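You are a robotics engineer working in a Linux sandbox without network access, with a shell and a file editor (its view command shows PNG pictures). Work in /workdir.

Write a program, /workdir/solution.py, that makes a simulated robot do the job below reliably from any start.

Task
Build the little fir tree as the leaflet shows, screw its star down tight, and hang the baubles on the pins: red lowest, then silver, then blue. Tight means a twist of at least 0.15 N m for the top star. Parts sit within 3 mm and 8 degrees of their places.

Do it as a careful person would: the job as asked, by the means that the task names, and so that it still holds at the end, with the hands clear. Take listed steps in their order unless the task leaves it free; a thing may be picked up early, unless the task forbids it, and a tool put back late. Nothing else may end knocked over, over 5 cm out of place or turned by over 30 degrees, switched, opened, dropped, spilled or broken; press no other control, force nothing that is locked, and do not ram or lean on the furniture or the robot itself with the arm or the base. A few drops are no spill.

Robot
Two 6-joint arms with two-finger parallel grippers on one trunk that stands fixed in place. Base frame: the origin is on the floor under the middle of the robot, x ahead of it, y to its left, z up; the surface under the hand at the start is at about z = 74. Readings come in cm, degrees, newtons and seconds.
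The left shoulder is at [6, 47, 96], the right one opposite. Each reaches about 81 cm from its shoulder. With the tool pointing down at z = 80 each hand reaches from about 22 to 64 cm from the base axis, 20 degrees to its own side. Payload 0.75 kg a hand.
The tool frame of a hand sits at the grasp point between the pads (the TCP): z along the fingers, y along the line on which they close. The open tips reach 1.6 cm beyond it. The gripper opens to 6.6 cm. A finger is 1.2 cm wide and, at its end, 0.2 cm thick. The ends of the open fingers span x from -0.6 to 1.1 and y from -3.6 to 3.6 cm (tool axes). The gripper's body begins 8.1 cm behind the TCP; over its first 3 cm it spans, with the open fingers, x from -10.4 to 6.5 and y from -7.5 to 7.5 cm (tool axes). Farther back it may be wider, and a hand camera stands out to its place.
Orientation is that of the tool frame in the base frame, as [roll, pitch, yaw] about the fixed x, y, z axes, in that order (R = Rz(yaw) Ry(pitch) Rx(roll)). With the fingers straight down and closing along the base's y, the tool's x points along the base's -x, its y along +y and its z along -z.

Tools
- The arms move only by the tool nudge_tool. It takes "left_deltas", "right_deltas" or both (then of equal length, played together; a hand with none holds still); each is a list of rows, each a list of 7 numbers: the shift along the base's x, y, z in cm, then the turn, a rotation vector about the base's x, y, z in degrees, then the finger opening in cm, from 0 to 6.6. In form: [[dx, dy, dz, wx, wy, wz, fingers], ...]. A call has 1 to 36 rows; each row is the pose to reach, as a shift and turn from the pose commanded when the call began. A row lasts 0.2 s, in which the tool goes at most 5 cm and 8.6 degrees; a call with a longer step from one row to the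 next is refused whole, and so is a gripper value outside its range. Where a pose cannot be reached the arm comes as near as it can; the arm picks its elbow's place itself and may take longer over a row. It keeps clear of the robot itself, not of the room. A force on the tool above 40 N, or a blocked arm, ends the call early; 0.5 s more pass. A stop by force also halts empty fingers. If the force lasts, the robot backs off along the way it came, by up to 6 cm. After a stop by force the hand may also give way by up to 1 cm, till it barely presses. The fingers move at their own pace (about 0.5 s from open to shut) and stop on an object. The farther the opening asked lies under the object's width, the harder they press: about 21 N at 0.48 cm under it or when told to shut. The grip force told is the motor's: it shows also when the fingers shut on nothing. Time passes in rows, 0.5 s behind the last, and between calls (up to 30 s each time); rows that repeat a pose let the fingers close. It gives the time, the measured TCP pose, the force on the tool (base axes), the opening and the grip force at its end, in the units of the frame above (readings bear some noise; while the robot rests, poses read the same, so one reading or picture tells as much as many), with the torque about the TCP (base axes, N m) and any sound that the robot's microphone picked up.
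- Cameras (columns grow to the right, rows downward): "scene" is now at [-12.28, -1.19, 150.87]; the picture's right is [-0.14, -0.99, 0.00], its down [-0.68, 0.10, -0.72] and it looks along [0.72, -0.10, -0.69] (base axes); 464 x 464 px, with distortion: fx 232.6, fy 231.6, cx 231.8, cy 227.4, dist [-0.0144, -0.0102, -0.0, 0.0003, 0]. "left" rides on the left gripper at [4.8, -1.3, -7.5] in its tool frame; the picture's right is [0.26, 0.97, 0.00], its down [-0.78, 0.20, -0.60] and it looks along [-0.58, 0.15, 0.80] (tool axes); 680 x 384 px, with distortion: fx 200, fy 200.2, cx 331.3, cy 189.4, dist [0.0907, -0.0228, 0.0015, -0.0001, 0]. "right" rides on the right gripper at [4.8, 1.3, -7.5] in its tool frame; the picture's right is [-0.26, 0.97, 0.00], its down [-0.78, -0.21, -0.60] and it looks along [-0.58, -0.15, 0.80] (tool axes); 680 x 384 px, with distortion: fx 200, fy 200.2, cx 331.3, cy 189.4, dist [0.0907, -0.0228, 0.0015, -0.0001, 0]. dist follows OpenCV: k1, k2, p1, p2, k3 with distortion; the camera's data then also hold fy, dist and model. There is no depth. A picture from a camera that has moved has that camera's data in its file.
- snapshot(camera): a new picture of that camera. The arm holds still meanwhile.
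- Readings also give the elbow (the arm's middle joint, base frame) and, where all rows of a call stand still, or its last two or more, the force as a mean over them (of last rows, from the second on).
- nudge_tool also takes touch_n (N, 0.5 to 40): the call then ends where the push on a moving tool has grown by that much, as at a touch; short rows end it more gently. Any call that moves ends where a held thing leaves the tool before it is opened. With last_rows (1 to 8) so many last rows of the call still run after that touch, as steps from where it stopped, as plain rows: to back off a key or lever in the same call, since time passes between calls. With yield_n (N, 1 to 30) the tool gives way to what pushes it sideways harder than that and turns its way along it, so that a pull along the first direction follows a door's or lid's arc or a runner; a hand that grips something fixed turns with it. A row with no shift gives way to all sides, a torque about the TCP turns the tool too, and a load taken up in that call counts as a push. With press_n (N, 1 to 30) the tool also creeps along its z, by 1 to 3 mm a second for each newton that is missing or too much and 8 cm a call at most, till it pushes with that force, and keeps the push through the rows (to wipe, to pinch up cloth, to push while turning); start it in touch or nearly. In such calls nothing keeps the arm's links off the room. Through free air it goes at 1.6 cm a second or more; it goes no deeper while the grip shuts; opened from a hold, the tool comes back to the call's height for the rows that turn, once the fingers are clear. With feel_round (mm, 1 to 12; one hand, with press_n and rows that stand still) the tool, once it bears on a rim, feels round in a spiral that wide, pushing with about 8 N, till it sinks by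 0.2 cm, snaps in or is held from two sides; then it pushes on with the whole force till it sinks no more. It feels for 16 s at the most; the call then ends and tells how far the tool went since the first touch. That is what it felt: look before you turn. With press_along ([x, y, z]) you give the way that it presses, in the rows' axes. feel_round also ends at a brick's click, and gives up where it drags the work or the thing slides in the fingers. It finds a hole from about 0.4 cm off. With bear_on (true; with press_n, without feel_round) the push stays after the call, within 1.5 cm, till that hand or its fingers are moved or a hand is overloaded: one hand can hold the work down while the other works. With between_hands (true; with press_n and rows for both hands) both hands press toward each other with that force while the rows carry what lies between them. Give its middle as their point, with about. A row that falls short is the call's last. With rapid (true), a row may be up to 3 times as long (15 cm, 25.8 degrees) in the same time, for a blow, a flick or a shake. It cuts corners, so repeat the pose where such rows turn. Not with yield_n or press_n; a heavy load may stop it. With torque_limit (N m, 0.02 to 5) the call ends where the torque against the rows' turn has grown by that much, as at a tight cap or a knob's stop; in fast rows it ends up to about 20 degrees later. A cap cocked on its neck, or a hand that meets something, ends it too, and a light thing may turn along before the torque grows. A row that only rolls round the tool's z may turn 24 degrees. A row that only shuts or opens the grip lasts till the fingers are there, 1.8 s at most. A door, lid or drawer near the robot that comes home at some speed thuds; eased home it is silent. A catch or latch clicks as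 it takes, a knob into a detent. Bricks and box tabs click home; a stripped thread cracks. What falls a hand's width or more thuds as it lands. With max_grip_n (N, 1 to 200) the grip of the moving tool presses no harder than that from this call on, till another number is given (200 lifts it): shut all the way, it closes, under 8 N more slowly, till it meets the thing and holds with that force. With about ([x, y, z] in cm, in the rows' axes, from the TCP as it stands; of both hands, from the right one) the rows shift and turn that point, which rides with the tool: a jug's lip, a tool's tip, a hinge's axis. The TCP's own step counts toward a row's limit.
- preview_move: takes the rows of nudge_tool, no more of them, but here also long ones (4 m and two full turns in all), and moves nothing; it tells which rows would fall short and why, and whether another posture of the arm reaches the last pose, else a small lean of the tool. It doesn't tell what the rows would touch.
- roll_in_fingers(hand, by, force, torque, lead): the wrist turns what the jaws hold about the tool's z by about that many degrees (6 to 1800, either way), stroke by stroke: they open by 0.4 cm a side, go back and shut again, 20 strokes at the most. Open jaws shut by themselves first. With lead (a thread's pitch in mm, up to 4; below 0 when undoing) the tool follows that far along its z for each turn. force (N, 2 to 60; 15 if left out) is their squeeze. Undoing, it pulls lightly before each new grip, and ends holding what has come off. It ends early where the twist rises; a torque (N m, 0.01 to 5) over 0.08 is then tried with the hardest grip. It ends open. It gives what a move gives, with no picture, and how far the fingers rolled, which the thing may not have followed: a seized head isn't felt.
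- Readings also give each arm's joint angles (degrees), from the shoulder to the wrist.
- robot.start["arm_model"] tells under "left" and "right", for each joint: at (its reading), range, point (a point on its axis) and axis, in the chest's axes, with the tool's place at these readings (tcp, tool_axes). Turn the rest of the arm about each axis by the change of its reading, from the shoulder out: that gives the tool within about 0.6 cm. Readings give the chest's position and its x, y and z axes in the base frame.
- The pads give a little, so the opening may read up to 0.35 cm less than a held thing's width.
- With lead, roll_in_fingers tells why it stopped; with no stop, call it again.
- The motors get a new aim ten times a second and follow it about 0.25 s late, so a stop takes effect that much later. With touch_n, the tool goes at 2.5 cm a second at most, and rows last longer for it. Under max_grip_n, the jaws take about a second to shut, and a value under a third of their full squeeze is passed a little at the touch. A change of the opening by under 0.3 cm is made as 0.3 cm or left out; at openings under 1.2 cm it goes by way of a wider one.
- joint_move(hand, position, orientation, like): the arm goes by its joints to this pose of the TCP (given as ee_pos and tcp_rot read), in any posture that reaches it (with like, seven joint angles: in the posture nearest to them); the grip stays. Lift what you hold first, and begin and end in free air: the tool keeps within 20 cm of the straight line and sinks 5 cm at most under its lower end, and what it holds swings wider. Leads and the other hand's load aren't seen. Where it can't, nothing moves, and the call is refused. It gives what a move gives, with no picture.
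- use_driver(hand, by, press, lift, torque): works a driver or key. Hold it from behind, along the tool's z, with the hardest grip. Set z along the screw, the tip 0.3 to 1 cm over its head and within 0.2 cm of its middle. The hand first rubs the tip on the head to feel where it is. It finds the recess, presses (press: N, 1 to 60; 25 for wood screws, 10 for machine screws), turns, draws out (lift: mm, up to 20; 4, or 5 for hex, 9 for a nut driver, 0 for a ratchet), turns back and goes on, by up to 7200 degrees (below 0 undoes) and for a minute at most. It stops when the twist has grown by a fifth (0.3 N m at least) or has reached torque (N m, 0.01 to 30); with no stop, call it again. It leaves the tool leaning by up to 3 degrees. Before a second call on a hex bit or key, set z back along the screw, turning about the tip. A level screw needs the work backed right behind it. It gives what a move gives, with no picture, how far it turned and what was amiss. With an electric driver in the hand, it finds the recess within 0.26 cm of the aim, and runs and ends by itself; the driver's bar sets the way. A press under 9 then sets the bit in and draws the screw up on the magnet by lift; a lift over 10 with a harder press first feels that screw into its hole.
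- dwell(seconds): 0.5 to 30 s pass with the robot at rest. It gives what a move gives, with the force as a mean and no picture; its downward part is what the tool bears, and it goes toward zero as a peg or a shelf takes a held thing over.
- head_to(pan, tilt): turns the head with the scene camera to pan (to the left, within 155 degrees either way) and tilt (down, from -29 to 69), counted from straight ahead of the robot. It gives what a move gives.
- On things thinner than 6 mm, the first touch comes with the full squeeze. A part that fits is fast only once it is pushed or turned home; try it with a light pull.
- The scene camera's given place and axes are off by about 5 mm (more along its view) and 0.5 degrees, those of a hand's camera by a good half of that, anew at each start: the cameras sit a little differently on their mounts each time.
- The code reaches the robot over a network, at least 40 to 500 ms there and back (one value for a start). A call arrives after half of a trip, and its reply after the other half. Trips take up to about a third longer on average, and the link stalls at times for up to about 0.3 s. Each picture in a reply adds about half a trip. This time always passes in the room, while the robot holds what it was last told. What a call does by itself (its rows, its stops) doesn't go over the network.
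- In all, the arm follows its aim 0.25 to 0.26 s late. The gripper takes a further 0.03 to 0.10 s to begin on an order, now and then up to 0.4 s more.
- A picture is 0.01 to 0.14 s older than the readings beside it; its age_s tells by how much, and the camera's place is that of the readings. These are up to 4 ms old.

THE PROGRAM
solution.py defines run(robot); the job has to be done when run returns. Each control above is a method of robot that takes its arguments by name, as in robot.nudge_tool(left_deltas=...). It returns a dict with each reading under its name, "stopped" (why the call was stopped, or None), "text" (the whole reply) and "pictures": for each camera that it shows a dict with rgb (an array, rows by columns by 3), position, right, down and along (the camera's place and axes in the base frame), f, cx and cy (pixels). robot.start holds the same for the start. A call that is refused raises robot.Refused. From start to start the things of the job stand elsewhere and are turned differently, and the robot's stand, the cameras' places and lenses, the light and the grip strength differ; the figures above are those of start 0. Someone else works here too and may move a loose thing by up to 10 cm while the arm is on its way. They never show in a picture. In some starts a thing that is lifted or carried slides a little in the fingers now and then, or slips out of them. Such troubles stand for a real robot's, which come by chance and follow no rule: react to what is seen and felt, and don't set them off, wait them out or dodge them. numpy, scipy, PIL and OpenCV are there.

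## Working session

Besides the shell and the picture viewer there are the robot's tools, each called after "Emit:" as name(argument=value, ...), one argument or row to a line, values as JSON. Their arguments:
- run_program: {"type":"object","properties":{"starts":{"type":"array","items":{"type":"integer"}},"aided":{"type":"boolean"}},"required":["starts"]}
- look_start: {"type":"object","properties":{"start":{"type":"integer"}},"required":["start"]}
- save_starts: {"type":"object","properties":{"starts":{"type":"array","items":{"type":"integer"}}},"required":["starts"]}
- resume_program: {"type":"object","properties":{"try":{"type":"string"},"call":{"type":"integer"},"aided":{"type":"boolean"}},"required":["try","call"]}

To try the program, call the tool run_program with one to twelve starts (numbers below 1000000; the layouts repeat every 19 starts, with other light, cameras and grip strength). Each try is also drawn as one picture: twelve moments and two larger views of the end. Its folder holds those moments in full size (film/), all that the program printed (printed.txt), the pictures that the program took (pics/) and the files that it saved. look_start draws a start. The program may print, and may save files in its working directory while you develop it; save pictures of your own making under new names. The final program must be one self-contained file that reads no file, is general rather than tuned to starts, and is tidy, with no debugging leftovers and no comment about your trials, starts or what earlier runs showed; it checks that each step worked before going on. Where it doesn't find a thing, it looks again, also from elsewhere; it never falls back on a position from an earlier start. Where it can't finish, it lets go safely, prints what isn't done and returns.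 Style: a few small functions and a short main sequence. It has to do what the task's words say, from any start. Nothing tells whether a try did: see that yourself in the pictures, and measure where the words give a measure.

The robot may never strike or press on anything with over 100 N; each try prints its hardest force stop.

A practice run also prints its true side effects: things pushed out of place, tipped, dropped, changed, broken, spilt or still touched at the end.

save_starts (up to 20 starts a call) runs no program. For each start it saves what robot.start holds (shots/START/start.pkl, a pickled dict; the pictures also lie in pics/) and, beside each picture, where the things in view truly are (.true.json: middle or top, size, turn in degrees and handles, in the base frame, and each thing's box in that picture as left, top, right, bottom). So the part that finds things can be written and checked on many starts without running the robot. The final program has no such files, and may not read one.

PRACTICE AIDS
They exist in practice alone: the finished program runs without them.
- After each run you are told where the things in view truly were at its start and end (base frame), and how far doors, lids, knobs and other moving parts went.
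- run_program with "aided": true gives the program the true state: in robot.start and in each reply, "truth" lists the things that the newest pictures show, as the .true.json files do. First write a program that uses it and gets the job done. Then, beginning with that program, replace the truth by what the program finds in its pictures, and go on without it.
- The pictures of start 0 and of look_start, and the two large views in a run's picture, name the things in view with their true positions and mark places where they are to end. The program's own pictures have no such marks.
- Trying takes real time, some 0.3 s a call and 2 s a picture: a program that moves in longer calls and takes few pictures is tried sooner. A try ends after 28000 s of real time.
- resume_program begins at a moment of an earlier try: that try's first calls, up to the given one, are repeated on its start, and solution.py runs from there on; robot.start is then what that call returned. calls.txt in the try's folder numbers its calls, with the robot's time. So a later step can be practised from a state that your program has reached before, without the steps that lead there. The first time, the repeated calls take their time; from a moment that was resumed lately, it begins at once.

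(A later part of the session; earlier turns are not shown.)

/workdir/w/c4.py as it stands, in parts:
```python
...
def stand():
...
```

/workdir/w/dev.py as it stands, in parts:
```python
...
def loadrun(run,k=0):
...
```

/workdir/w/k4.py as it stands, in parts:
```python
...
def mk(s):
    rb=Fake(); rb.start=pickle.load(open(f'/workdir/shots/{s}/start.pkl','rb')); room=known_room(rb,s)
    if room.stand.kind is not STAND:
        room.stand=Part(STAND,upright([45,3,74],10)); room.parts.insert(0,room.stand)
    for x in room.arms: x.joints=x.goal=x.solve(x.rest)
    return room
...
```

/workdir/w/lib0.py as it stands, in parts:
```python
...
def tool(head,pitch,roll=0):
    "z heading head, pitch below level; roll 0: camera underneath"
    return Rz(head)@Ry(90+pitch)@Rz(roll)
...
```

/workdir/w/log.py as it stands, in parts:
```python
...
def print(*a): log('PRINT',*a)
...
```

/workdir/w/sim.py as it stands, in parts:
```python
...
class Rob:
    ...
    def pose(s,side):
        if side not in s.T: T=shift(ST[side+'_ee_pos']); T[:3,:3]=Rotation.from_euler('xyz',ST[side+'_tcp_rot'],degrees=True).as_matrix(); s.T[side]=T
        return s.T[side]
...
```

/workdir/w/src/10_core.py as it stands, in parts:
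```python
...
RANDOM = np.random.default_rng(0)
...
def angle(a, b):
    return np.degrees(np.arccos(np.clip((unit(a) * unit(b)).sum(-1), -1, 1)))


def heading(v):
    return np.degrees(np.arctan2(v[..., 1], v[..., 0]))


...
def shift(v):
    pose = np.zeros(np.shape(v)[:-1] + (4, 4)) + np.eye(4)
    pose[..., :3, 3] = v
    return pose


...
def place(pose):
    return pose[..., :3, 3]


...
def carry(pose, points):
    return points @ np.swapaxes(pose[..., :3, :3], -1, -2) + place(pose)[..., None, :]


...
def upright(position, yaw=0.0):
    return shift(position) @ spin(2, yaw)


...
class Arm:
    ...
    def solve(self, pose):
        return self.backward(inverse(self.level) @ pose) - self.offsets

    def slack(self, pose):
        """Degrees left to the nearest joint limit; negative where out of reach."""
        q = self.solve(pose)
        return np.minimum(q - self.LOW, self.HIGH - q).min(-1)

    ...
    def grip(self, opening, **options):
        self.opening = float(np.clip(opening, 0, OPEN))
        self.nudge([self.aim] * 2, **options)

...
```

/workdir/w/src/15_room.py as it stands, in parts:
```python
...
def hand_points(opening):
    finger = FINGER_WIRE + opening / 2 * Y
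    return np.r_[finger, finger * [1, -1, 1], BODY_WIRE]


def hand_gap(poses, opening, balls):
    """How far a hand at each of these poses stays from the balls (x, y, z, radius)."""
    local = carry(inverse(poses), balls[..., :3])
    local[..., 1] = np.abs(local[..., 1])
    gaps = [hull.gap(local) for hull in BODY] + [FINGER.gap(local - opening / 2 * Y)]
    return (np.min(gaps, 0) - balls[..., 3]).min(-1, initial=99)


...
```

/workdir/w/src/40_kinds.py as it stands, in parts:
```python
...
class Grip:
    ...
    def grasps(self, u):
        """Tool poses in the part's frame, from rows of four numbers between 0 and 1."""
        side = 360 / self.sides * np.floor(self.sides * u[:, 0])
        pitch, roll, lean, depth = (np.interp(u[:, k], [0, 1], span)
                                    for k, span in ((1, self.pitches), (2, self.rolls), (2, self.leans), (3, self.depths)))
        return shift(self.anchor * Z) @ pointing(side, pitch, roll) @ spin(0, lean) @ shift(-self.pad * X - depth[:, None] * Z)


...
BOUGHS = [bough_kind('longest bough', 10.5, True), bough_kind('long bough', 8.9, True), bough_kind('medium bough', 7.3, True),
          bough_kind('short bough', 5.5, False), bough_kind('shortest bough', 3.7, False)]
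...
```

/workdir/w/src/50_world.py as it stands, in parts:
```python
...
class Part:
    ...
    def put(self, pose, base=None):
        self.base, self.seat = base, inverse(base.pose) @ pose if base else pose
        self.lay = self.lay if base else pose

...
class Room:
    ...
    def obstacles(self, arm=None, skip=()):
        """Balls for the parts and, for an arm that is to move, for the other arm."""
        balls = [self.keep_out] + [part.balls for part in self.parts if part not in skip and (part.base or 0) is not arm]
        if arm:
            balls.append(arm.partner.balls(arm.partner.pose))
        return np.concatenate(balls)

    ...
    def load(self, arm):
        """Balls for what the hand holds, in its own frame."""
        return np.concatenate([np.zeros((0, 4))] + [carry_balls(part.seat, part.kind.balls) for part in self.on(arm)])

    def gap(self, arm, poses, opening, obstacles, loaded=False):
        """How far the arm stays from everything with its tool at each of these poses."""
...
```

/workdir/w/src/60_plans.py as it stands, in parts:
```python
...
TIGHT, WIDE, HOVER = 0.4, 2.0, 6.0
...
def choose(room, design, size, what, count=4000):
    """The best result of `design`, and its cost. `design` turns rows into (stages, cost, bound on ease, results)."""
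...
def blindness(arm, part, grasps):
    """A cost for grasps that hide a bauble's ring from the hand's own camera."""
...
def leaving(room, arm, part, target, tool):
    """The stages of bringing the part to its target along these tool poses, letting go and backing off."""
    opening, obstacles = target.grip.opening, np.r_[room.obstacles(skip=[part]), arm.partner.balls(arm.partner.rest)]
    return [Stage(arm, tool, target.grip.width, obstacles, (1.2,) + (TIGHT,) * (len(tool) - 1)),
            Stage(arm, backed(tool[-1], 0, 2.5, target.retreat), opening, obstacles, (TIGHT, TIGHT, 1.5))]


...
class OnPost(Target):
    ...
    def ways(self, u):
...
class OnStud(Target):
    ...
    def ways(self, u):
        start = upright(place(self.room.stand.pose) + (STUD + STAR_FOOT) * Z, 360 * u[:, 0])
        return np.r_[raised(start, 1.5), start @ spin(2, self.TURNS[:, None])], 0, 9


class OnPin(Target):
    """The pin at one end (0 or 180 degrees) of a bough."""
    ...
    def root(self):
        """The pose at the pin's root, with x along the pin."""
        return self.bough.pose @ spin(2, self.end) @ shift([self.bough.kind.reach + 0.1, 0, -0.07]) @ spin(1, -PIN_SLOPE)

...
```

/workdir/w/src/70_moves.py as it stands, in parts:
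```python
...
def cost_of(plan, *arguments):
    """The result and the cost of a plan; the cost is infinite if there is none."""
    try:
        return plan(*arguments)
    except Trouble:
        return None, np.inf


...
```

```bash
cd /workdir; cat w/sim.py; cat w/dev.py | head -80; for s in 3 4 6; do echo "=== $s"; grep -n "PRINT\|MARK" /tmp/s$s/log.txt | cut -c1-130; done
```

```text
"kinematic dry run of solution.py (no pictures): catches coding errors"
import sys,pickle,os; os.makedirs('/tmp/s'+sys.argv[1],exist_ok=True); os.chdir('/tmp/s'+sys.argv[1]); exec(compile(open('/workdir/solution.py').read(),'solution.py','exec')); exec(open('/workdir/w/db.py').read())
s=int(sys.argv[1]); ST=pickle.load(open(f'/workdir/shots/{s}/start.pkl','rb'))
class Rob:
    Refused=type('Refused',(Exception,),{})
    def __init__(s): s.start=ST; s.r=dict(ST); s.r['stopped']=None; s.r['text']=''; s.T={}; s.t=0
    def pose(s,side):
        if side not in s.T: T=shift(ST[side+'_ee_pos']); T[:3,:3]=Rotation.from_euler('xyz',ST[side+'_tcp_rot'],degrees=True).as_matrix(); s.T[side]=T
        return s.T[side]
    def set(s,side,T):
        s.T[side]=T; a=LOG.room.arms[side=='right']; q=a.backward(T); T=a.forward(2*q-a.command(q,np.zeros(6)))
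        s.r[side+'_ee_pos']=place(T).tolist(); s.r[side+'_tcp_rot']=Rotation.from_matrix(T[:3,:3]).as_euler('xyz',degrees=True).tolist(); s.r['time']=s.t; return dict(s.r)
    def joint_move(s,hand,position,orientation,like):
        T=shift(position); T[:3,:3]=Rotation.from_euler('xyz',orientation,degrees=True).as_matrix(); s.t+=1.5; return s.set(hand,T)
    def nudge_tool(s,left_deltas=None,right_deltas=None,**k):
        side='left' if left_deltas else 'right'; rows=left_deltas or right_deltas; s.t+=.2*len(rows)+.8; s.r[side+'_grip_width']=rows[-1][6] or s.r[side+'_grip_width']-(1.3 if s.r[side+'_grip_width']!=getattr(s,'w'+side,0) else 0)
        if not rows[-1][6]: setattr(s,'w'+side,s.r[side+'_grip_width'])
        return s.set(side,moved(s.pose(side),rows[-1][:6]))
    def snapshot(s,camera):
        if camera=='scene': return ST
        a=LOG.room.arms[camera=='right']; p=dict(ST['pictures'][camera]); T=a.reading@a.given_mount; s.t+=.4
        p.update(position=place(T),right=T[:3,0],down=T[:3,1],along=T[:3,2]); return dict(s.r,pictures={camera:p})
fit=lambda shape,pose,*a,**k:pose
settle=lambda kind,poses,*a:poses[0]
merit=lambda *a:.7
calibrate=lambda *a:0
Arm.command=lambda s,q,t:q
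def map_furniture(room,views):
    k=known_room(room.robot,s); LOG.room=room; room.steps,room.solids,room.front=k.steps,k.solids,k.front; room.known=k.parts[1:]
def add_found(room,*a): room.parts[1:]=room.known
_ev=evidence
evidence=lambda shape,poses,views,blur=0:(_ev(shape,poses,views,blur)[0]*0+.7,1)
refit_tree=lambda *a:True
refit_held=lambda *a:True
tile=lambda *a:0
best_of=lambda shape,poses,*a:poses.reshape(-1,4,4)[length(poses.reshape(-1,4,4)-LOG.room.stand.pose).sum(-1).argmin()]
screw=lambda *a:0
refit_pin=lambda *a:True
LOG.score=0
search=lambda kind,pose,*a:pose
staining=lambda sp,poses,v:.7
run(Rob())
import pickle,time,glob,sys,os
for f in sorted(glob.glob('/workdir/w/src/*.py')): exec(compile(open(f).read(),f,'exec'))
np.set_printoptions(precision=2, suppress=True, linewidth=200)
warnings.simplefilter('ignore')
class Fake: pass
def load(s,name='data.pkl'):
    f=sorted(glob.glob(f'/workdir/runs/*_start{s}/{name}'))[-1]; D=pickle.load(open(f,'rb'))
    rb=Fake(); rb.start=D.get('start') or pickle.load(open(f'/workdir/shots/{s}/start.pkl','rb'))
    arms=[Arm(rb,'left'),Arm(rb,'right')]
    arms[0].partner,arms[1].partner=arms[::-1]
    for a,(o,m) in zip(arms,D['cal']): a.offsets,a.mount=o,m
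    views=[]
    for e in D['log']:
        a=arms[e['arm']=='right']; a.width=e['width']; a.partner.joints,a.partner.width=e['other'],e['ow']; v=View(e['pic'],a); v.tag=e['tag']; v.e=e; views.append(v)
    return D,arms,views
def sheet(ims,cols,out='/workdir/w/a.png'):
    h=max(i.shape[0] for i in ims); w=max(i.shape[1] for i in ims); W=np.zeros((h*((len(ims)+cols-1)//cols),w*cols,3),np.uint8)
    for k,i in enumerate(ims): W[h*(k//cols):h*(k//cols)+i.shape[0],w*(k%cols):w*(k%cols)+i.shape[1]]=i
    cv2.imwrite(out,W[...,::-1])
def virtual(v,centre,half,n=240,up=Z):
    "picture re-aimed at centre, upright, spanning +-half cm; returns image and projector"
    z=unit(centre-v.eye); x=unit(np.cross(z,up)); y=np.cross(z,x); d=length(centre-v.eye)
    g=(np.arange(n)+.5)/n*2*half-half; P=centre+g[None,:,None]*x+g[:,None,None]*y
    uv=v.project(P).astype(np.float32); im=cv2.remap(v.rgb,uv[...,0],uv[...,1],cv2.INTER_CUBIC)
    def pr(p):
        q=p-v.eye; s=d/(q@z); return (np.stack([q@x*s,q@y*s],-1)+half)/(2*half)*n-.5
    return im,pr
def dots(im,uv,c=(255,0,255),r=1):
    for u in np.reshape(uv,(-1,2)): 
        if np.all(abs(u)<5000): cv2.circle(im,(int(round(u[0]*8)),int(round(u[1]*8))),int(r*8),c,-1,cv2.LINE_AA,3)

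def show(shape,pose,v,half=3,n=264,label=None):
    im,pr=virtual(v,place(pose),half,n); p,_,_,w=outline(shape,pose,v.eye); dots(im,pr(p[w>0]),r=.9)
    if label: cv2.putText(im,label,(2,12),0,.42,(255,255,0))
    return im
def near(views,c,n=4,far=40):
    return sorted([v for v in views if v.sees(c) and length(v.eye-c)<far],key=lambda v:length(v.eye-c))[:n]
import json
KINDS={k.name:k for k in KIT+[STAND]}
class LOG: pass
def loadrun(run,k=0):
    "room at mark k (name or index) of a run"
    ST=pickle.load(open(f'/workdir/runs/{run}/states.pkl','rb')); S=ST[k][1] if isinstance(k,int) else dict(ST)[k]
    rb=Fake(); rb.start=dict(pickle.load(open('/workdir/shots/0/start.pkl','rb')),**S['start'])
    room=Room(rb); room.front=S['front']; room.steps=[Hull(p) for p in S['steps']]; room.solids=[Hull(p) for p in S['solids']]
    for a,d in zip(room.arms,S['arms']): a.__dict__.update(d); a.joints=a.goal
    room.parts=[Part(KINDS[n],T) for n,b,T in S['parts']]; room.stand=room.parts[0]
    for p,(n,b,T) in zip(room.parts,S['parts']): p.base={None:None,'stand':room.stand,'left':room.arms[0],'right':room.arms[1]}[b]
    room.run=run; room.call=S['call']; return room
def pics(room,first=1,last=10**6,width=OPEN):
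    "hand views of the run (partner at rest)"
    V=[]
    N=[int(l.split()[0]) for l in open(f'/workdir/runs/{room.run}/calls.txt') if 'snapshot' in l]
    F=sorted((f for f in glob.glob(f'/workdir/runs/{room.run}/pics/*.json') if 'true' not in f),key=lambda f:int(os.path.basename(f).split('_')[0]))
    for n,f in zip(N[::-1],F[::-1]):
        c=os.path.basename(f)[:-5].split('_')[1]
        if c=='scene' or not first<=int(n)<=last: continue
        p=json.load(open(f)); p['rgb']=cv2.imread(f[:-4]+'png')[...,::-1].copy(); a=room.arms[c=='right']; a.width=width; j=a.partner.joints; a.partner.joints=a.partner.solve(a.partner.rest); v=View(p,a); a.partner.joints=j; v.n=int(n); V.insert(0,v)
    return V
=== 3
4:79 158s MARK 1 survey cpu 5
6:86 174s PRINT no room to move the stand
12:106 220s MARK 2 move_stand cpu 9
20:140 305s MARK 3 stack sleeve cpu 12
29:172 378s MARK 4 stack longest bough cpu 14
37:204 448s MARK 5 stack bead cpu 17
46:234 507s MARK 6 stack long bough cpu 19
54:265 577s MARK 7 stack bead cpu 21
62:295 647s MARK 8 stack medium bough cpu 24
71:326 717s MARK 9 stack bead cpu 27
79:354 772s MARK 10 stack short bough cpu 29
87:382 831s MARK 11 stack bead cpu 31
95:409 881s MARK 12 stack shortest bough cpu 33
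110:476 1049s MARK 13 crown star cpu 42
119:501 1109s PRINT there was no room to pick the red bauble up
129:525 1155s PRINT there was no room to pick the red bauble up
137:550 1215s PRINT there was no room to pick the red bauble up
145:574 1272s PRINT there was no room to pick the red bauble up
153:598 1328s PRINT there was no room to pick the red bauble up
161:623 1388s PRINT there was no room to pick the red bauble up
169:647 1437s PRINT there was no room to pick the red bauble up
177:671 1479s PRINT there was no room to pick the red bauble up
178:671 1479s MARK 14 FAILED decorate red bauble cpu 321
179:672 1485s PRINT Not done: hang a red bauble, hang a red bauble, hang a silver bauble, hang a silver bauble, hang a blue bauble
=== 4
4:80 168s MARK 1 survey cpu 3
6:87 187s PRINT no room to move the stand
12:107 233s MARK 2 move_stand cpu 9
21:139 304s MARK 3 stack sleeve cpu 13
30:171 372s MARK 4 stack longest bough cpu 16
38:203 434s MARK 5 stack bead cpu 19
46:234 507s MARK 6 stack long bough cpu 23
54:266 589s MARK 7 stack bead cpu 26
62:297 656s MARK 8 stack medium bough cpu 28
70:326 714s MARK 9 stack bead cpu 31
78:354 773s MARK 10 stack short bough cpu 34
87:382 833s MARK 11 stack bead cpu 36
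95:409 888s MARK 12 stack shortest bough cpu 39
109:473 1056s MARK 13 crown star cpu 60
120:515 1155s MARK 14 decorate red bauble cpu 99
131:558 1247s MARK 15 decorate red bauble cpu 107
141:605 1366s MARK 16 decorate silver bauble cpu 118
151:643 1459s MARK 17 decorate silver bauble cpu 127
162:679 1541s MARK 18 decorate blue bauble cpu 133
169:699 1579s PRINT there was no room to pick the blue bauble up
176:719 1618s PRINT there was no room to pick the blue bauble up
183:739 1656s PRINT there was no room to pick the blue bauble up
187:750 1681s PRINT no room to take the blue bauble over
190:758 1701s PRINT no room to take the blue bauble over
192:760 1708s PRINT no room to take the blue bauble over
194:761 1710s PRINT no room to take the blue bauble over
196:762 1711s PRINT no room to take the blue bauble over
197:763 1712s MARK 19 FAILED decorate blue bauble cpu 212
200:771 1737s PRINT Not done: hang a blue bauble, check a red bauble, check a red bauble, check a silver bauble, check a silver ba
=== 6
4:75 145s PRINT no free way for the right arm
8:157 318s MARK 1 survey cpu 8
10:164 334s PRINT no room to move the stand
16:185 382s MARK 2 move_stand cpu 12
24:216 446s MARK 3 stack sleeve cpu 14
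34:248 517s MARK 4 stack longest bough cpu 17
42:279 577s MARK 5 stack bead cpu 20
50:305 633s PRINT there was no room to pick the long bough up
59:329 678s PRINT there was no room to pick the long bough up
67:353 726s PRINT there was no room to pick the long bough up
70:362 747s PRINT no room to look
73:371 771s PRINT no room to look
76:380 793s PRINT no room to look
79:389 815s PRINT no room to look
82:398 838s PRINT no room to look
83:398 838s MARK 6 FAILED stack long bough cpu 103
84:398 838s PRINT Not done: put the long bough on the post, put the bead on the post, put the medium bough on the post, put the be
```

```bash
cd /workdir; sed -n 110,135p /tmp/s3/log.txt | cut -c1-170; echo; sed -n 162,200p /tmp/s4/log.txt | cut -c1-170; echo; sed -n 42,75p /tmp/s6/log.txt | cut -c1-170; cat w/k4.py; cat w/db.py | cut -c1-250 | head -30
```

```text
476 1049s MARK 13 crown star cpu 42
481 1064s refit red bauble True 0.70 [ 29.42 -18.6   76.09] [0. 0. 0. 0. 0. 0.]
485 1077s refit red bauble True 0.70 [ 51.17 -34.08  76.11] [0. 0. 0. 0. 0. 0.]
485 1077s refit silver bauble True 0.70 [ 45.84 -33.35  76.07] [0. 0. 0. 0. 0. 0.]
489 1085s refit red bauble True 0.70 [ 29.42 -18.6   76.09] [0. 0. 0. 0. 0. 0.]
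489 1085s plan red bauble right cost 0.57 pitch 79
493 1096s closed red bauble right 2.6000000000000005 [-0. -0. -0.]
495 1098s way cost 0.00
499 1106s let go red bauble right lag [-0.  0.  0.] f [-0.2  0.8 -0.4] 
501 1109s PRINT there was no room to pick the red bauble up
505 1118s refit red bauble True 0.70 [ 51.17 -34.08  76.11] [0. 0. 0. 0. 0. 0.]
505 1118s refit silver bauble True 0.70 [ 45.84 -33.35  76.07] [0. 0. 0. 0. 0. 0.]
509 1127s refit red bauble True 0.70 [ 49.59 -42.43  75.5 ] [0. 0. 0. 0. 0. 0.]
513 1134s refit red bauble True 0.70 [ 51.17 -34.08  76.11] [0. 0. 0. 0. 0. 0.]
513 1134s refit silver bauble True 0.70 [ 45.84 -33.35  76.07] [0. 0. 0. 0. 0. 0.]
513 1134s plan red bauble right cost 0.47 pitch 57
517 1141s closed red bauble right 2.6000000000000005 [-0.  0.  0.]
519 1143s way cost 0.07
523 1151s let go red bauble right lag [0. 0. 0.] f [-0.2  0.8 -0.4] 
525 1155s PRINT there was no room to pick the red bauble up
529 1163s refit red bauble True 0.70 [ 49.59 -42.43  75.5 ] [0. 0. 0. 0. 0. 0.]
533 1176s refit red bauble True 0.70 [ 38.96 -48.    75.5 ] [0. 0. 0. 0. 0. 0.]
538 1194s refit red bauble True 0.70 [ 49.59 -42.43  75.5 ] [0. 0. 0. 0. 0. 0.]
538 1194s plan red bauble right cost 0.52 pitch 65
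542 1204s closed red bauble right 2.6000000000000005 [-0.  0.  0.]
544 1205s way cost 0.00

679 1541s MARK 18 decorate blue bauble cpu 133
683 1552s refit blue bauble True 0.70 [ 39.28 -35.96  76.08] [0. 0. 0. 0. 0. 0.]
687 1558s refit blue bauble True 0.70 [ 39.28 -35.96  76.08] [0. 0. 0. 0. 0. 0.]
687 1558s plan blue bauble right cost 0.54 pitch 70
691 1564s closed blue bauble right 2.6000000000000005 [-0. -0.  0.]
693 1566s way cost 0.00
697 1575s let go blue bauble right lag [-0.  0. -0.] f [-0.5  0.  -0.4] 
699 1579s PRINT there was no room to pick the blue bauble up
703 1589s refit blue bauble True 0.70 [ 57.24 -46.06  75.5 ] [0. 0. 0. 0. 0. 0.]
707 1595s refit blue bauble True 0.70 [ 57.24 -46.06  75.5 ] [0. 0. 0. 0. 0. 0.]
707 1595s plan blue bauble right cost 0.36 pitch 36
711 1605s closed blue bauble right 2.6000000000000005 [-0.  0.  0.]
713 1607s way cost 0.00
717 1615s let go blue bauble right lag [ 0. -0.  0.] f [-0.5  0.  -0.4] 
719 1618s PRINT there was no room to pick the blue bauble up
723 1629s refit blue bauble True 0.70 [ 39.03 -38.64  76.3 ] [0. 0. 0. 0. 0. 0.]
727 1637s refit blue bauble True 0.70 [ 39.03 -38.64  76.3 ] [0. 0. 0. 0. 0. 0.]
727 1637s plan blue bauble right cost 0.54 pitch 68
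731 1645s closed blue bauble right 2.6000000000000005 [-0.  0.  0.]
733 1647s way cost 0.00
737 1653s let go blue bauble right lag [-0.  0.  0.] f [-0.5  0.  -0.4] 
739 1656s PRINT there was no room to pick the blue bauble up
743 1665s refit blue bauble True 0.70 [ 53.66 -33.19  76.3 ] [0. 0. 0. 0. 0. 0.]
748 1680s closed blue bauble right 2.6000000000000005 [-0. -0.  0.]
750 1681s handover
750 1681s PRINT no room to take the blue bauble over
751 1683s handover
758 1701s cross [0. 0. 0.] 0.70
758 1701s PRINT no room to take the blue bauble over
759 1703s handover
760 1708s PRINT no room to take the blue bauble over
761 1710s handover
761 1710s PRINT no room to take the blue bauble over
762 1711s handover
762 1711s PRINT no room to take the blue bauble over
763 1712s MARK 19 FAILED decorate blue bauble cpu 212
763 1712s way cost 0.00
768 1729s let go blue bauble right lag [-0.  0.  0.] f [-0.5  0.  -0.4] 
771 1737s PRINT Not done: hang a blue bauble, check a red bauble, check a red bauble, check a silver bauble, check a silver bauble, check a blue bauble, check a blue baub

279 577s MARK 5 stack bead cpu 20
284 590s refit long bough True 0.70 [60.81 38.75 74.96] [0. 0. 0. 0. 0. 0.]
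288 598s refit long bough True 0.70 [60.81 38.75 74.96] [0. 0. 0. 0. 0. 0.]
292 605s refit short bough True 0.70 [50.44 33.52 76.04] [0. 0. 0. 0. 0. 0.]
292 605s plan short bough left cost 0.60 pitch 77
297 619s closed short bough left 3.0 [-0.  0.  0.]
299 620s way cost 0.18
303 630s let go short bough left lag [-0.  0. -0.] f [ 0.6 -0.2 -0.6] 
305 633s PRINT there was no room to pick the long bough up
309 640s refit long bough True 0.70 [60.81 38.75 74.96] [0. 0. 0. 0. 0. 0.]
313 648s refit long bough True 0.70 [60.81 38.75 74.96] [0. 0. 0. 0. 0. 0.]
317 654s refit medium bough True 0.70 [39.43 33.61 76.09] [0. 0. 0. 0. 0. 0.]
317 654s refit shortest bough True 0.70 [33.9  33.64 76.15] [0. 0. 0. 0. 0. 0.]
317 654s plan medium bough left cost 0.94 pitch 71
321 662s closed medium bough left 3.0 [-0.  0.  0.]
323 664s way cost 0.44
327 674s let go medium bough left lag [ 0.  0. -0.] f [ 0.6 -0.2 -0.6] 
329 678s PRINT there was no room to pick the long bough up
333 689s refit long bough True 0.70 [60.81 38.75 74.96] [0. 0. 0. 0. 0. 0.]
337 695s refit long bough True 0.70 [60.81 38.75 74.96] [0. 0. 0. 0. 0. 0.]
341 702s refit shortest bough True 0.70 [33.9  33.64 76.15] [0. 0. 0. 0. 0. 0.]
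341 702s plan shortest bough left cost 0.57 pitch 75
345 715s closed shortest bough left 3.0 [-0.  0.  0.]
347 716s way cost 0.21
351 723s let go shortest bough left lag [-0.  0.  0.] f [ 0.6 -0.2 -0.6] 
353 726s PRINT there was no room to pick the long bough up
357 734s refit long bough True 0.70 [60.81 38.75 74.96] [0. 0. 0. 0. 0. 0.]
361 741s refit long bough True 0.70 [60.81 38.75 74.96] [0. 0. 0. 0. 0. 0.]
362 747s PRINT no room to look
366 756s refit long bough True 0.70 [60.81 38.75 74.96] [0. 0. 0. 0. 0. 0.]
370 766s refit long bough True 0.70 [60.81 38.75 74.96] [0. 0. 0. 0. 0. 0.]
371 771s PRINT no room to look
375 781s refit long bough True 0.70 [60.81 38.75 74.96] [0. 0. 0. 0. 0. 0.]
379 788s refit long bough True 0.70 [60.81 38.75 74.96] [0. 0. 0. 0. 0. 0.]
exec(open('/workdir/w/dev.py').read()); exec(open('/workdir/w/db.py').read())
def mk(s):
    rb=Fake(); rb.start=pickle.load(open(f'/workdir/shots/{s}/start.pkl','rb')); room=known_room(rb,s)
    if room.stand.kind is not STAND:
        room.stand=Part(STAND,upright([45,3,74],10)); room.parts.insert(0,room.stand)
    for x in room.arms: x.joints=x.goal=x.solve(x.rest)
    return room
if __name__=='__main__' and len(sys.argv)>1:
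  STAND.grip=Grip(0.89,anchor=14.5,sides=4,pitches=(40,90),depths=(0,0.3))
  for s in map(int,sys.argv[1:]):
    room=mk(s); st=room.stand; st.put(upright(place(st.pose),-40+wrap(heading(st.pose[:3,0])+40,90))); o=[]
    for a in room.arms:
        tg=WorkSpot(room,STAND); g,c=cost_of(plan_move,room,a,st,tg)
        if g is None: o.append('---'); continue
        T=st.pose; st.base,st.seat=a,inverse(g); w=plan_way(room,a,st,tg)[0]; st.put(T); o.append(f'{c:.1f} p{90-angle((T@g)[:3,2],-Z):.0f} {place(w[-1])[:2]}')
    print(s,place(st.pose)[:2],heading(st.pose[:3,0]).round(),*o,flush=True)
import pickle,base64,zlib
DB=pickle.loads(zlib.decompress(base64.b64decode('eJysXXVAFU3XNwC7u7E7EBADmAWEwUIBGwNRBBFREWwUEbAwsRO7C7uYRQQFRQVFsFBBpUHs9puZnb33LruP33tV/3hfH8+e3TNzp85vfuccf511usWKFyN//Na26kP+J6TkRNdZa0eubQU50/qtPlxdOQJydQ3pH8gNXxbU8Lx9rmtIybFjPMlD5Dm0Z6ZvYoLFJ4gG

KINDS={k.name:k for k in [STAND,STAR,BEAD,SLEEVE]+BOUGHS+BAUBLES}
def ortho(T):
    T=np.array(T); T[:3,:3]=Rotation.from_matrix(T[:3,:3]).as_matrix(); return T
def known_room(robot,s=None):
    if s is None: s=min(DB,key=lambda s:length(np.subtract(DB[s]['key'],robot.start['left_ee_pos'])))
    G=DB[s]; room=Room(robot); room.front=G['front']; room.steps=[Hull(np.array(p)) for p in G['steps']]; room.solids.append(Hull(np.array(G['leaf'])))
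    for a,(o,m) in zip(room.arms,G['cal']): a.offsets,a.mount,a.level=np.array(o),ortho(m),ortho(G['level'])
    room.parts=[Part(KINDS[n],ortho(T)) for n,T in G['F']]; room.stand=room.parts[0]; room.rg=ortho(G['rg']); LOG.room=room
    return room
```

```bash
cd /workdir; python - <<'E'
import cv2,glob,numpy as np
ims=[]
for s in (3,4,6,7,10,0):
    f=glob.glob(f'shots/{s}/pics/*scene.png')[0]; im=cv2.imread(f); ims.append(cv2.resize(im[130:330,70:420],None,fx=2,fy=2,interpolation=cv2.INTER_CUBIC))
cv2.imwrite('w/a.png',np.vstack([np.hstack(ims[i:i+2]) for i in (0,2,4)]))
E
```

```text
(no output)
```

View /workdir/w/a.png

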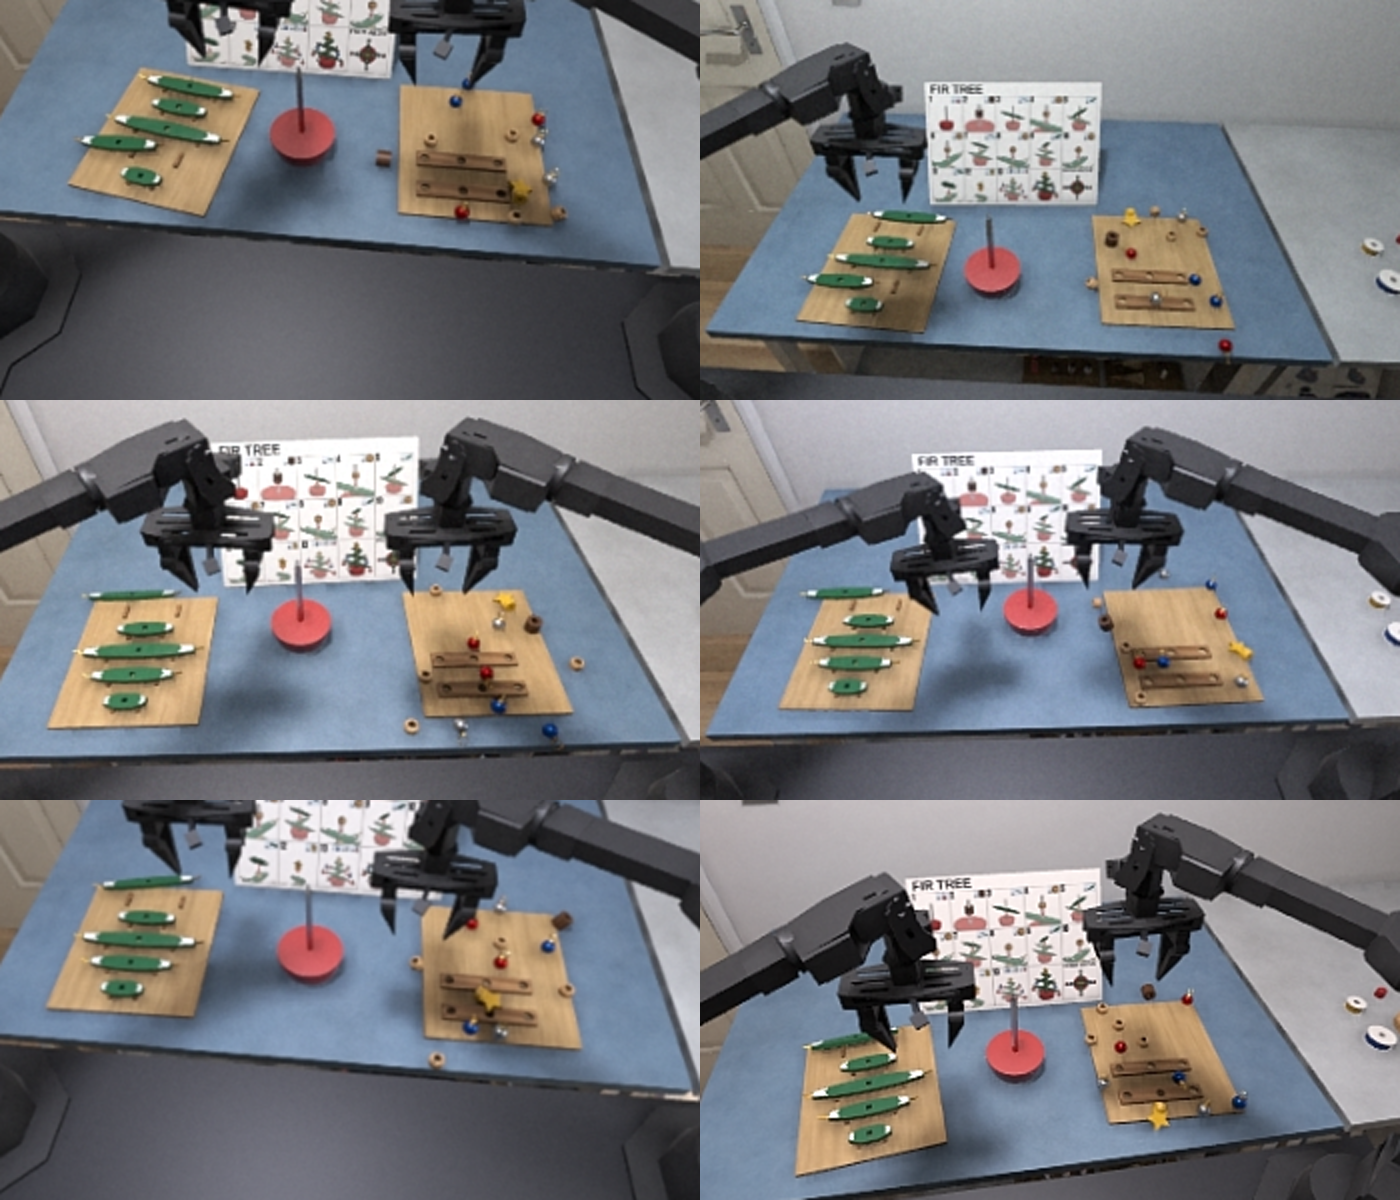

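```bash
cd /workdir; export OMP_NUM_THREADS=1 OPENBLAS_NUM_THREADS=1; cat > w/k5.py <<'E'
exec(open('/workdir/w/k4.py').read().split("if __name__")[0])
for s in (6,7,10,0):
    room=mk(s); p=[p for p in room.parts if p.kind is BOUGHS[1]][0]; arm=room.arms[0]
    print(s,place(p.pose),'tilt',angle(p.pose[:3,2],Z).round(1),'x',p.pose[:3,0],'y',p.pose[:3,1], 'leaf',room.solids[-1].hull.min_bound,room.solids[-1].hull.max_bound)
    g=p.kind.grip.grasps(RANDOM.random((3000,4))); tool=p.pose@g
    pts=carry(tool,hand_points(p.kind.grip.opening))
    G=np.array([arm.slack(tool),arm.slack(tool@shift(-6*Z)),*[so.gap(pts).min(-1) for so in room.solids[:1]+room.solids[-1:]+room.steps[:1]],hand_gap(tool,p.kind.grip.opening,room.obstacles(arm,[p])),hand_gap(tool,p.kind.grip.opening,p.balls),hand_gap(g,3.0,p.kind.balls)+.5])
    sc=np.min(G/np.array([6,6,.4,.4,.4,.4,.4,.4])[:,None],0); k=np.argsort(-sc)[:3]; print(G[:,k].T, place(g[k]))
    print([ (t['name'],t.get('middle'),t.get('turn')) for t in json.load(open(glob.glob(f'shots/{s}/pics/*scene.true.json')[0])).get('things',[]) if 'bough' in t['name']][:5] if 0 else '')
E
python w/k5.py; head -c 900 shots/6/pics/*scene.true.json
```

```text
6 [60.81 38.75 74.96] tilt 20.4 x [-0.02  1.    0.01] y [-0.94 -0.02  0.35] leaf [ 63.  -23.5  69.8] [ 88.   20.5 102.8]
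[[-13.37 -12.69   0.13   6.     0.89   6.61   0.58   0.43]
 [-13.38 -12.69   0.12   5.95   0.89   6.6    0.58   0.43]
 [-13.38 -12.69   0.12  12.03   0.88   6.65   0.58   0.43]] [[-0.32  0.    1.59]
 [-0.32  0.    1.59]
 [ 0.29  0.    1.57]]

7 [59.14 41.24 75.28] tilt 0.1 x [-0.01  1.    0.  ] y [-1.   -0.01  0.  ] leaf [ 61.5 -20.   69.8] [ 86.5  24.  102.8]
[[16.02 21.61  1.23 11.29  0.43  4.78  0.58  0.43]
 [15.27 20.61  1.23  5.57  0.44  4.49  0.58  0.43]
 [16.12 21.73  1.24 11.52  0.44  4.84  0.58  0.43]] [[ 0.34  0.    1.55]
 [-0.39  0.    1.56]
 [ 0.38  0.    1.56]]

10 [60.54 42.73 75.03] tilt 12.9 x [ 0.26 -0.96 -0.05] y [ 0.94  0.26 -0.22] leaf [ 61.5 -18.5  69.8] [ 86.5  25.5 102.8]
[[ 5.9   8.31  0.38 13.7   0.56  5.63  0.58  0.43]
 [ 5.59  7.76  0.4  13.4   0.57  5.69  0.58  0.43]
 [ 6.18  8.81  0.36 14.02  0.54  5.56  0.58  0.43]] [[-0.81  0.    1.39]
 [-0.77  0.    1.42]
 [-0.86  0.    1.36]]

0 [57.27 25.44 75.7 ] tilt 18.9 x [ 0.14 -0.99 -0.03] y [0.94 0.13 0.32] leaf [ 61.23 -32.25  69.8 ] [ 87.75  12.59 102.8 ]
[[21.53 30.13  0.93  9.15  0.13  2.18  0.58  0.43]
 [21.29 29.1   0.91  8.71  0.11  2.16  0.58  0.43]
 [21.17 28.84  0.91  8.67  0.11  2.16  0.58  0.43]] [[ 0.24  0.    1.59]
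 [-0.26  0.    1.6 ]
 [-0.25  0.    1.6 ]]

{"time_s": 0.0, "things": [{"name": "tree stand", "centre": [49.3, 3.6, 83.9], "size": [11.8, 11.8, 19.8], "yaw": 36.0, "tilt": 0, "foot_top_z": [74.0, 93.8], "box": [206, 209, 235, 257]}, {"name": "trunk sleeve", "centre": [48.5, -42.4, 76.1], "size": [3.0, 3.0, 2.6], "yaw": -132.0, "tilt": 0, "foot_top_z": [74.8, 77.4], "box": [331, 237, 341, 247]}, {"name": "longest bough", "centre": [44.0, 34.3, 76.2], "size": [24.5, 3.0, 1.2], "yaw": -89.0, "tilt": 0, "foot_top_z": [75.6, 76.8], "box": [106, 251, 172, 260]}, {"name": "spacer bead", "centre": [39.6, -48.2, 74.9], "size": [2.5, 2.5, 1.8], "yaw": 121.0, "tilt": 180, "foot_top_z": [74.0, 75.8], "box": [355, 259, 363, 266]}, {"name": "long bough", "centre": [59.8, 39.7, 75.1], "size": [21.3, 3.0, 1.2], "yaw": -88.0, "tilt": 21, "foot_top_z": [73.9, 76.4], "box": [111, 225, 161, 231]}, {"name": "spacer bead", "centre": [37.1, -19.1, 75.7]
```

```bash
cd /workdir; export OMP_NUM_THREADS=1 OPENBLAS_NUM_THREADS=1; sed -i "s#ST=pickle.load(open(f'/workdir/runs/{run}/states.pkl','rb'))#ST=pickle.load(open(os.path.join('/workdir/runs',run,'states.pkl'),'rb'))#" w/dev.py; cat > w/k6.py <<'E'
exec(open('/workdir/w/dev.py').read())
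def free_plan(room,arm,part,target):
    def design(u):
        grasps,(way,cost,bound)=target.grip.grasps(u),target.ways(u[:,4:])
        b=(hand_gap(grasps,2.6,part.kind.balls)+.5)/TIGHT
        return leaving(room,arm,part,target,way@grasps),cost+blindness(arm,part,grasps),np.minimum(b,bound),np.array([grasps,way[-1]@grasps])
    return choose(room,design,8,'x',count=6000)
if __name__=='__main__':
  for s in sys.argv[1:]:
    room=loadrun('/tmp/s'+s,12)
    print(s,place(room.stand.pose),heading(room.stand.pose[:3,0]))
    for a in room.arms: a.joints=a.goal=a.solve(a.rest)
    for tier in range(3):
        for end in (0,180):
            t=OnPin(room,tier,end); part=[p for p in room.parts if p.kind is t.kind][0]; o=[]
            for a in room.arms:
                r,c=cost_of(free_plan,room,a,part,t); o.append(f'{a.side} {c:.2f}'+('' if r is None else f' z{r[1][:3,2]}'))
            print('  ',tier,end,place(t.root),*o,flush=True)
E
time python w/k6.py 3 4
```

```text
3 [44.   9.6 74. ] -27.999999999609877
   0 0 [53.36  4.62 81.03] left inf right 1.78 z[ 0.14  0.88 -0.46]
   0 180 [34.64 14.58 81.03] left 0.04 z[ 0.15 -0.75 -0.64] right 0.23 z[ 0.5   0.38 -0.78]
   1 0 [48.23 17.55 83.83] left 0.01 z[ 0.11 -0.66 -0.75] right inf
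   1 180 [39.77  1.65 83.83] left 0.06 z[ 0.75 -0.21 -0.63] right 0.02 z[ 0.69  0.38 -0.62]
   2 0 [50.53  6.13 86.63] left 0.81 z[-0.12 -0.77 -0.63] right 0.31 z[ 0.33  0.73 -0.6 ]
   2 180 [37.47 13.07 86.63] left 0.01 z[-0.15 -0.94 -0.3 ] right 0.01 z[ 0.61  0.29 -0.74]
4 [46.4  9.2 74. ] -27.99999999958765
   0 0 [55.76  4.22 81.03] left inf right 1.27 z[ 0.3   0.88 -0.36]
   0 180 [37.04 14.18 81.03] left 0.06 z[ 0.61 -0.34 -0.72] right 0.11 z[ 0.62  0.41 -0.67]
   1 0 [50.63 17.15 83.83] left 0.01 z[-0.29 -0.86 -0.42] right inf
   1 180 [42.17  1.25 83.83] left 0.01 z[ 0.67 -0.05 -0.74] right 0.00 z[ 0.08  0.79 -0.61]
   2 0 [39.87 12.67 86.63] left 0.01 z[ 0.29 -0.7  -0.65] right 0.07 z[ 0.79  0.36 -0.5 ]
   2 180 [52.93  5.73 86.63] left 1.03 z[-0.06 -0.69 -0.72] right 0.92 z[ 0.37  0.66 -0.65]
real	0m10.900s
user	0m10.210s
sys	0m0.688s
```

```bash
cd /workdir; export OMP_NUM_THREADS=1 OPENBLAS_NUM_THREADS=1; cat > w/k7.py <<'E'
exec(open('/workdir/w/dev.py').read())
for s in sys.argv[1:]:
    room=loadrun('/tmp/s'+s,12); st=room.stand; P=place(st.pose).copy()
    print(s,P,'shoulder heading',heading(room.arms[1].shoulder-P).round())
    for a in room.arms: a.joints=a.goal=a.solve(a.rest)
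    for tier in range(3):
        t=OnPin(room,tier,0)
        for part in [p for p in room.parts if p.kind is t.kind]:
            o=[]
            for h in (-30,-60,-90,-120,-150,-180,-210):
                st.put(upright(P,heading(st.pose[:3,0])+h-heading(t.root[:3,0])))
                o.append('%5.2f'%cost_of(plan_move,room,room.arms[1],part,t)[1])
            print('  ',tier,place(part.pose).round(),'%4.0f %4.0f'%(angle(part.pose[:3,2],Z),heading(part.pose[:3,2])),*o,flush=True)
E
(timeout 500 python w/k7.py 3 0 1 > /tmp/a.txt &  timeout 500 python w/k7.py 4 2 5 > /tmp/b.txt; wait); cat /tmp/a.txt /tmp/b.txt
```

```text
3 [44.   9.6 74. ] shoulder heading -124.0
   0 [ 51. -34.  76.]    3  131   inf  0.74  0.63  0.64  0.69  0.74  1.36
   0 [ 29. -19.  76.]    0   13   inf  0.82  0.83  0.68  0.50  0.63  0.99
   1 [ 46. -33.  76.]    1   77   inf  0.54  0.58  0.82  0.66  0.77  0.65
   1 [ 37. -34.  76.]    1  -40   inf  0.81  0.82  0.63  0.64  0.78  1.04
   2 [ 59. -21.  76.]    1  165  1.30  0.91  0.71  0.78  0.82  0.78  0.60
   2 [ 54. -19.  76.]    2 -167   inf  0.75  0.58  0.58  0.77  0.66  0.46
0 [48.  -7.6 74. ] shoulder heading -137.0
   0 [ 58. -49.  76.]    1  110  0.79  0.61  0.54  0.79  0.76  0.70  0.54
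   0 [ 46. -30.  76.]  114   -3  2.27  0.99  1.20  0.86  1.38  1.43  1.31
   1 [ 38. -24.  76.]    0   86  0.55  0.53  0.59  0.38  0.51  0.57  0.72
   1 [ 29. -40.  76.]    1   27  1.28  0.77  0.74  0.60  0.72  0.94  0.71
   2 [ 30. -48.  76.]    1   78  0.98  0.51  0.49  0.72  0.62  0.68  0.69
   2 [ 37. -39.  76.]   79  176   inf  1.89  0.82  0.62  0.68  0.90  0.68
1 [43.2  4.8 74. ] shoulder heading -126.0
   0 [ 30. -31.  76.]    0 -136  1.15  0.74  0.60  0.57  0.59  0.83  0.73
   0 [ 52. -14.  75.]  109   82   inf  1.88  1.78  2.25  2.33  2.56   inf
   1 [ 37. -18.  76.]    1  145  1.22  0.71  0.53  0.61  0.53  0.49  0.45
   1 [ 36. -43.  76.]    0  133  1.16  0.84  0.65  0.78  0.62  0.68  0.47
   2 [ 53. -44.  76.]    2  133  1.14  0.70  0.46  0.45  0.52  0.66  0.71
   2 [ 37. -37.  76.]   64  179  1.77  0.50  0.52  0.51  0.80  0.88  0.96
4 [46.4  9.2 74. ] shoulder heading -126.0
   0 [ 51. -20.  76.]  112   27  2.72  1.81  1.20  0.85  1.47  2.22   inf
   0 [ 30. -36.  75.]  114 -177  2.82  1.40  1.82  1.18  0.89  1.02  1.58
   1 [ 63. -34.  76.]    1  142   inf  0.52  0.97  0.46  0.64  0.62  0.63
   1 [ 39. -24.  77.]   21 -103   inf  0.98  0.74  0.59  0.89  1.10  2.13
   2 [ 39. -36.  76.]    1  -25   inf  0.74  0.67  0.60  0.78  0.87  0.60
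   2 [ 44. -33.  76.]    3 -115   inf  1.00  0.92  0.75  0.80  0.60  1.20
2 [36.4  6.4 74. ] shoulder heading -120.0
   0 [ 32. -27.  76.]    1  127  1.14  0.80  1.07  0.72  0.99   inf   inf
   0 [ 50. -15.  75.]  108  111  0.93  0.98  1.20  2.30  2.24  2.35   inf
   1 [ 42. -19.  76.]    0  -59  0.54  0.67  0.79  0.63  0.77  0.66  1.00
   1 [ 63. -37.  75.]  112  -29  1.88  1.75  1.54  1.08  2.22  2.39   inf
   2 [ 33. -39.  76.]    0  -87  0.78  0.66  0.64  0.77  0.54  0.48  0.85
   2 [ 30. -32.  76.]    2  -50  0.70  0.71  0.74  0.62  0.80  0.92  0.91
5 [44.8  2.  74. ] shoulder heading -128.0
   0 [ 65. -34.  75.]  112   26  1.94  1.75  2.19  2.46  2.18  2.84   inf
   0 [ 46. -37.  76.]    0   91  1.03  0.90  0.52  0.65  0.63  0.52  0.73
   1 [ 55. -24.  76.]    1   95  0.77  0.67  0.57  0.68  0.70  0.91  0.55
   1 [ 64. -26.  75.]  101    5  1.22  1.45  1.54  1.45  1.60  1.06  1.50
   2 [ 39. -25.  76.]   90    2  2.70  1.38  0.75  0.60  0.70  0.61  0.62
   2 [ 52. -43.  76.]    1   54  0.82  0.79  0.65  0.55  0.64  0.85  0.90
```

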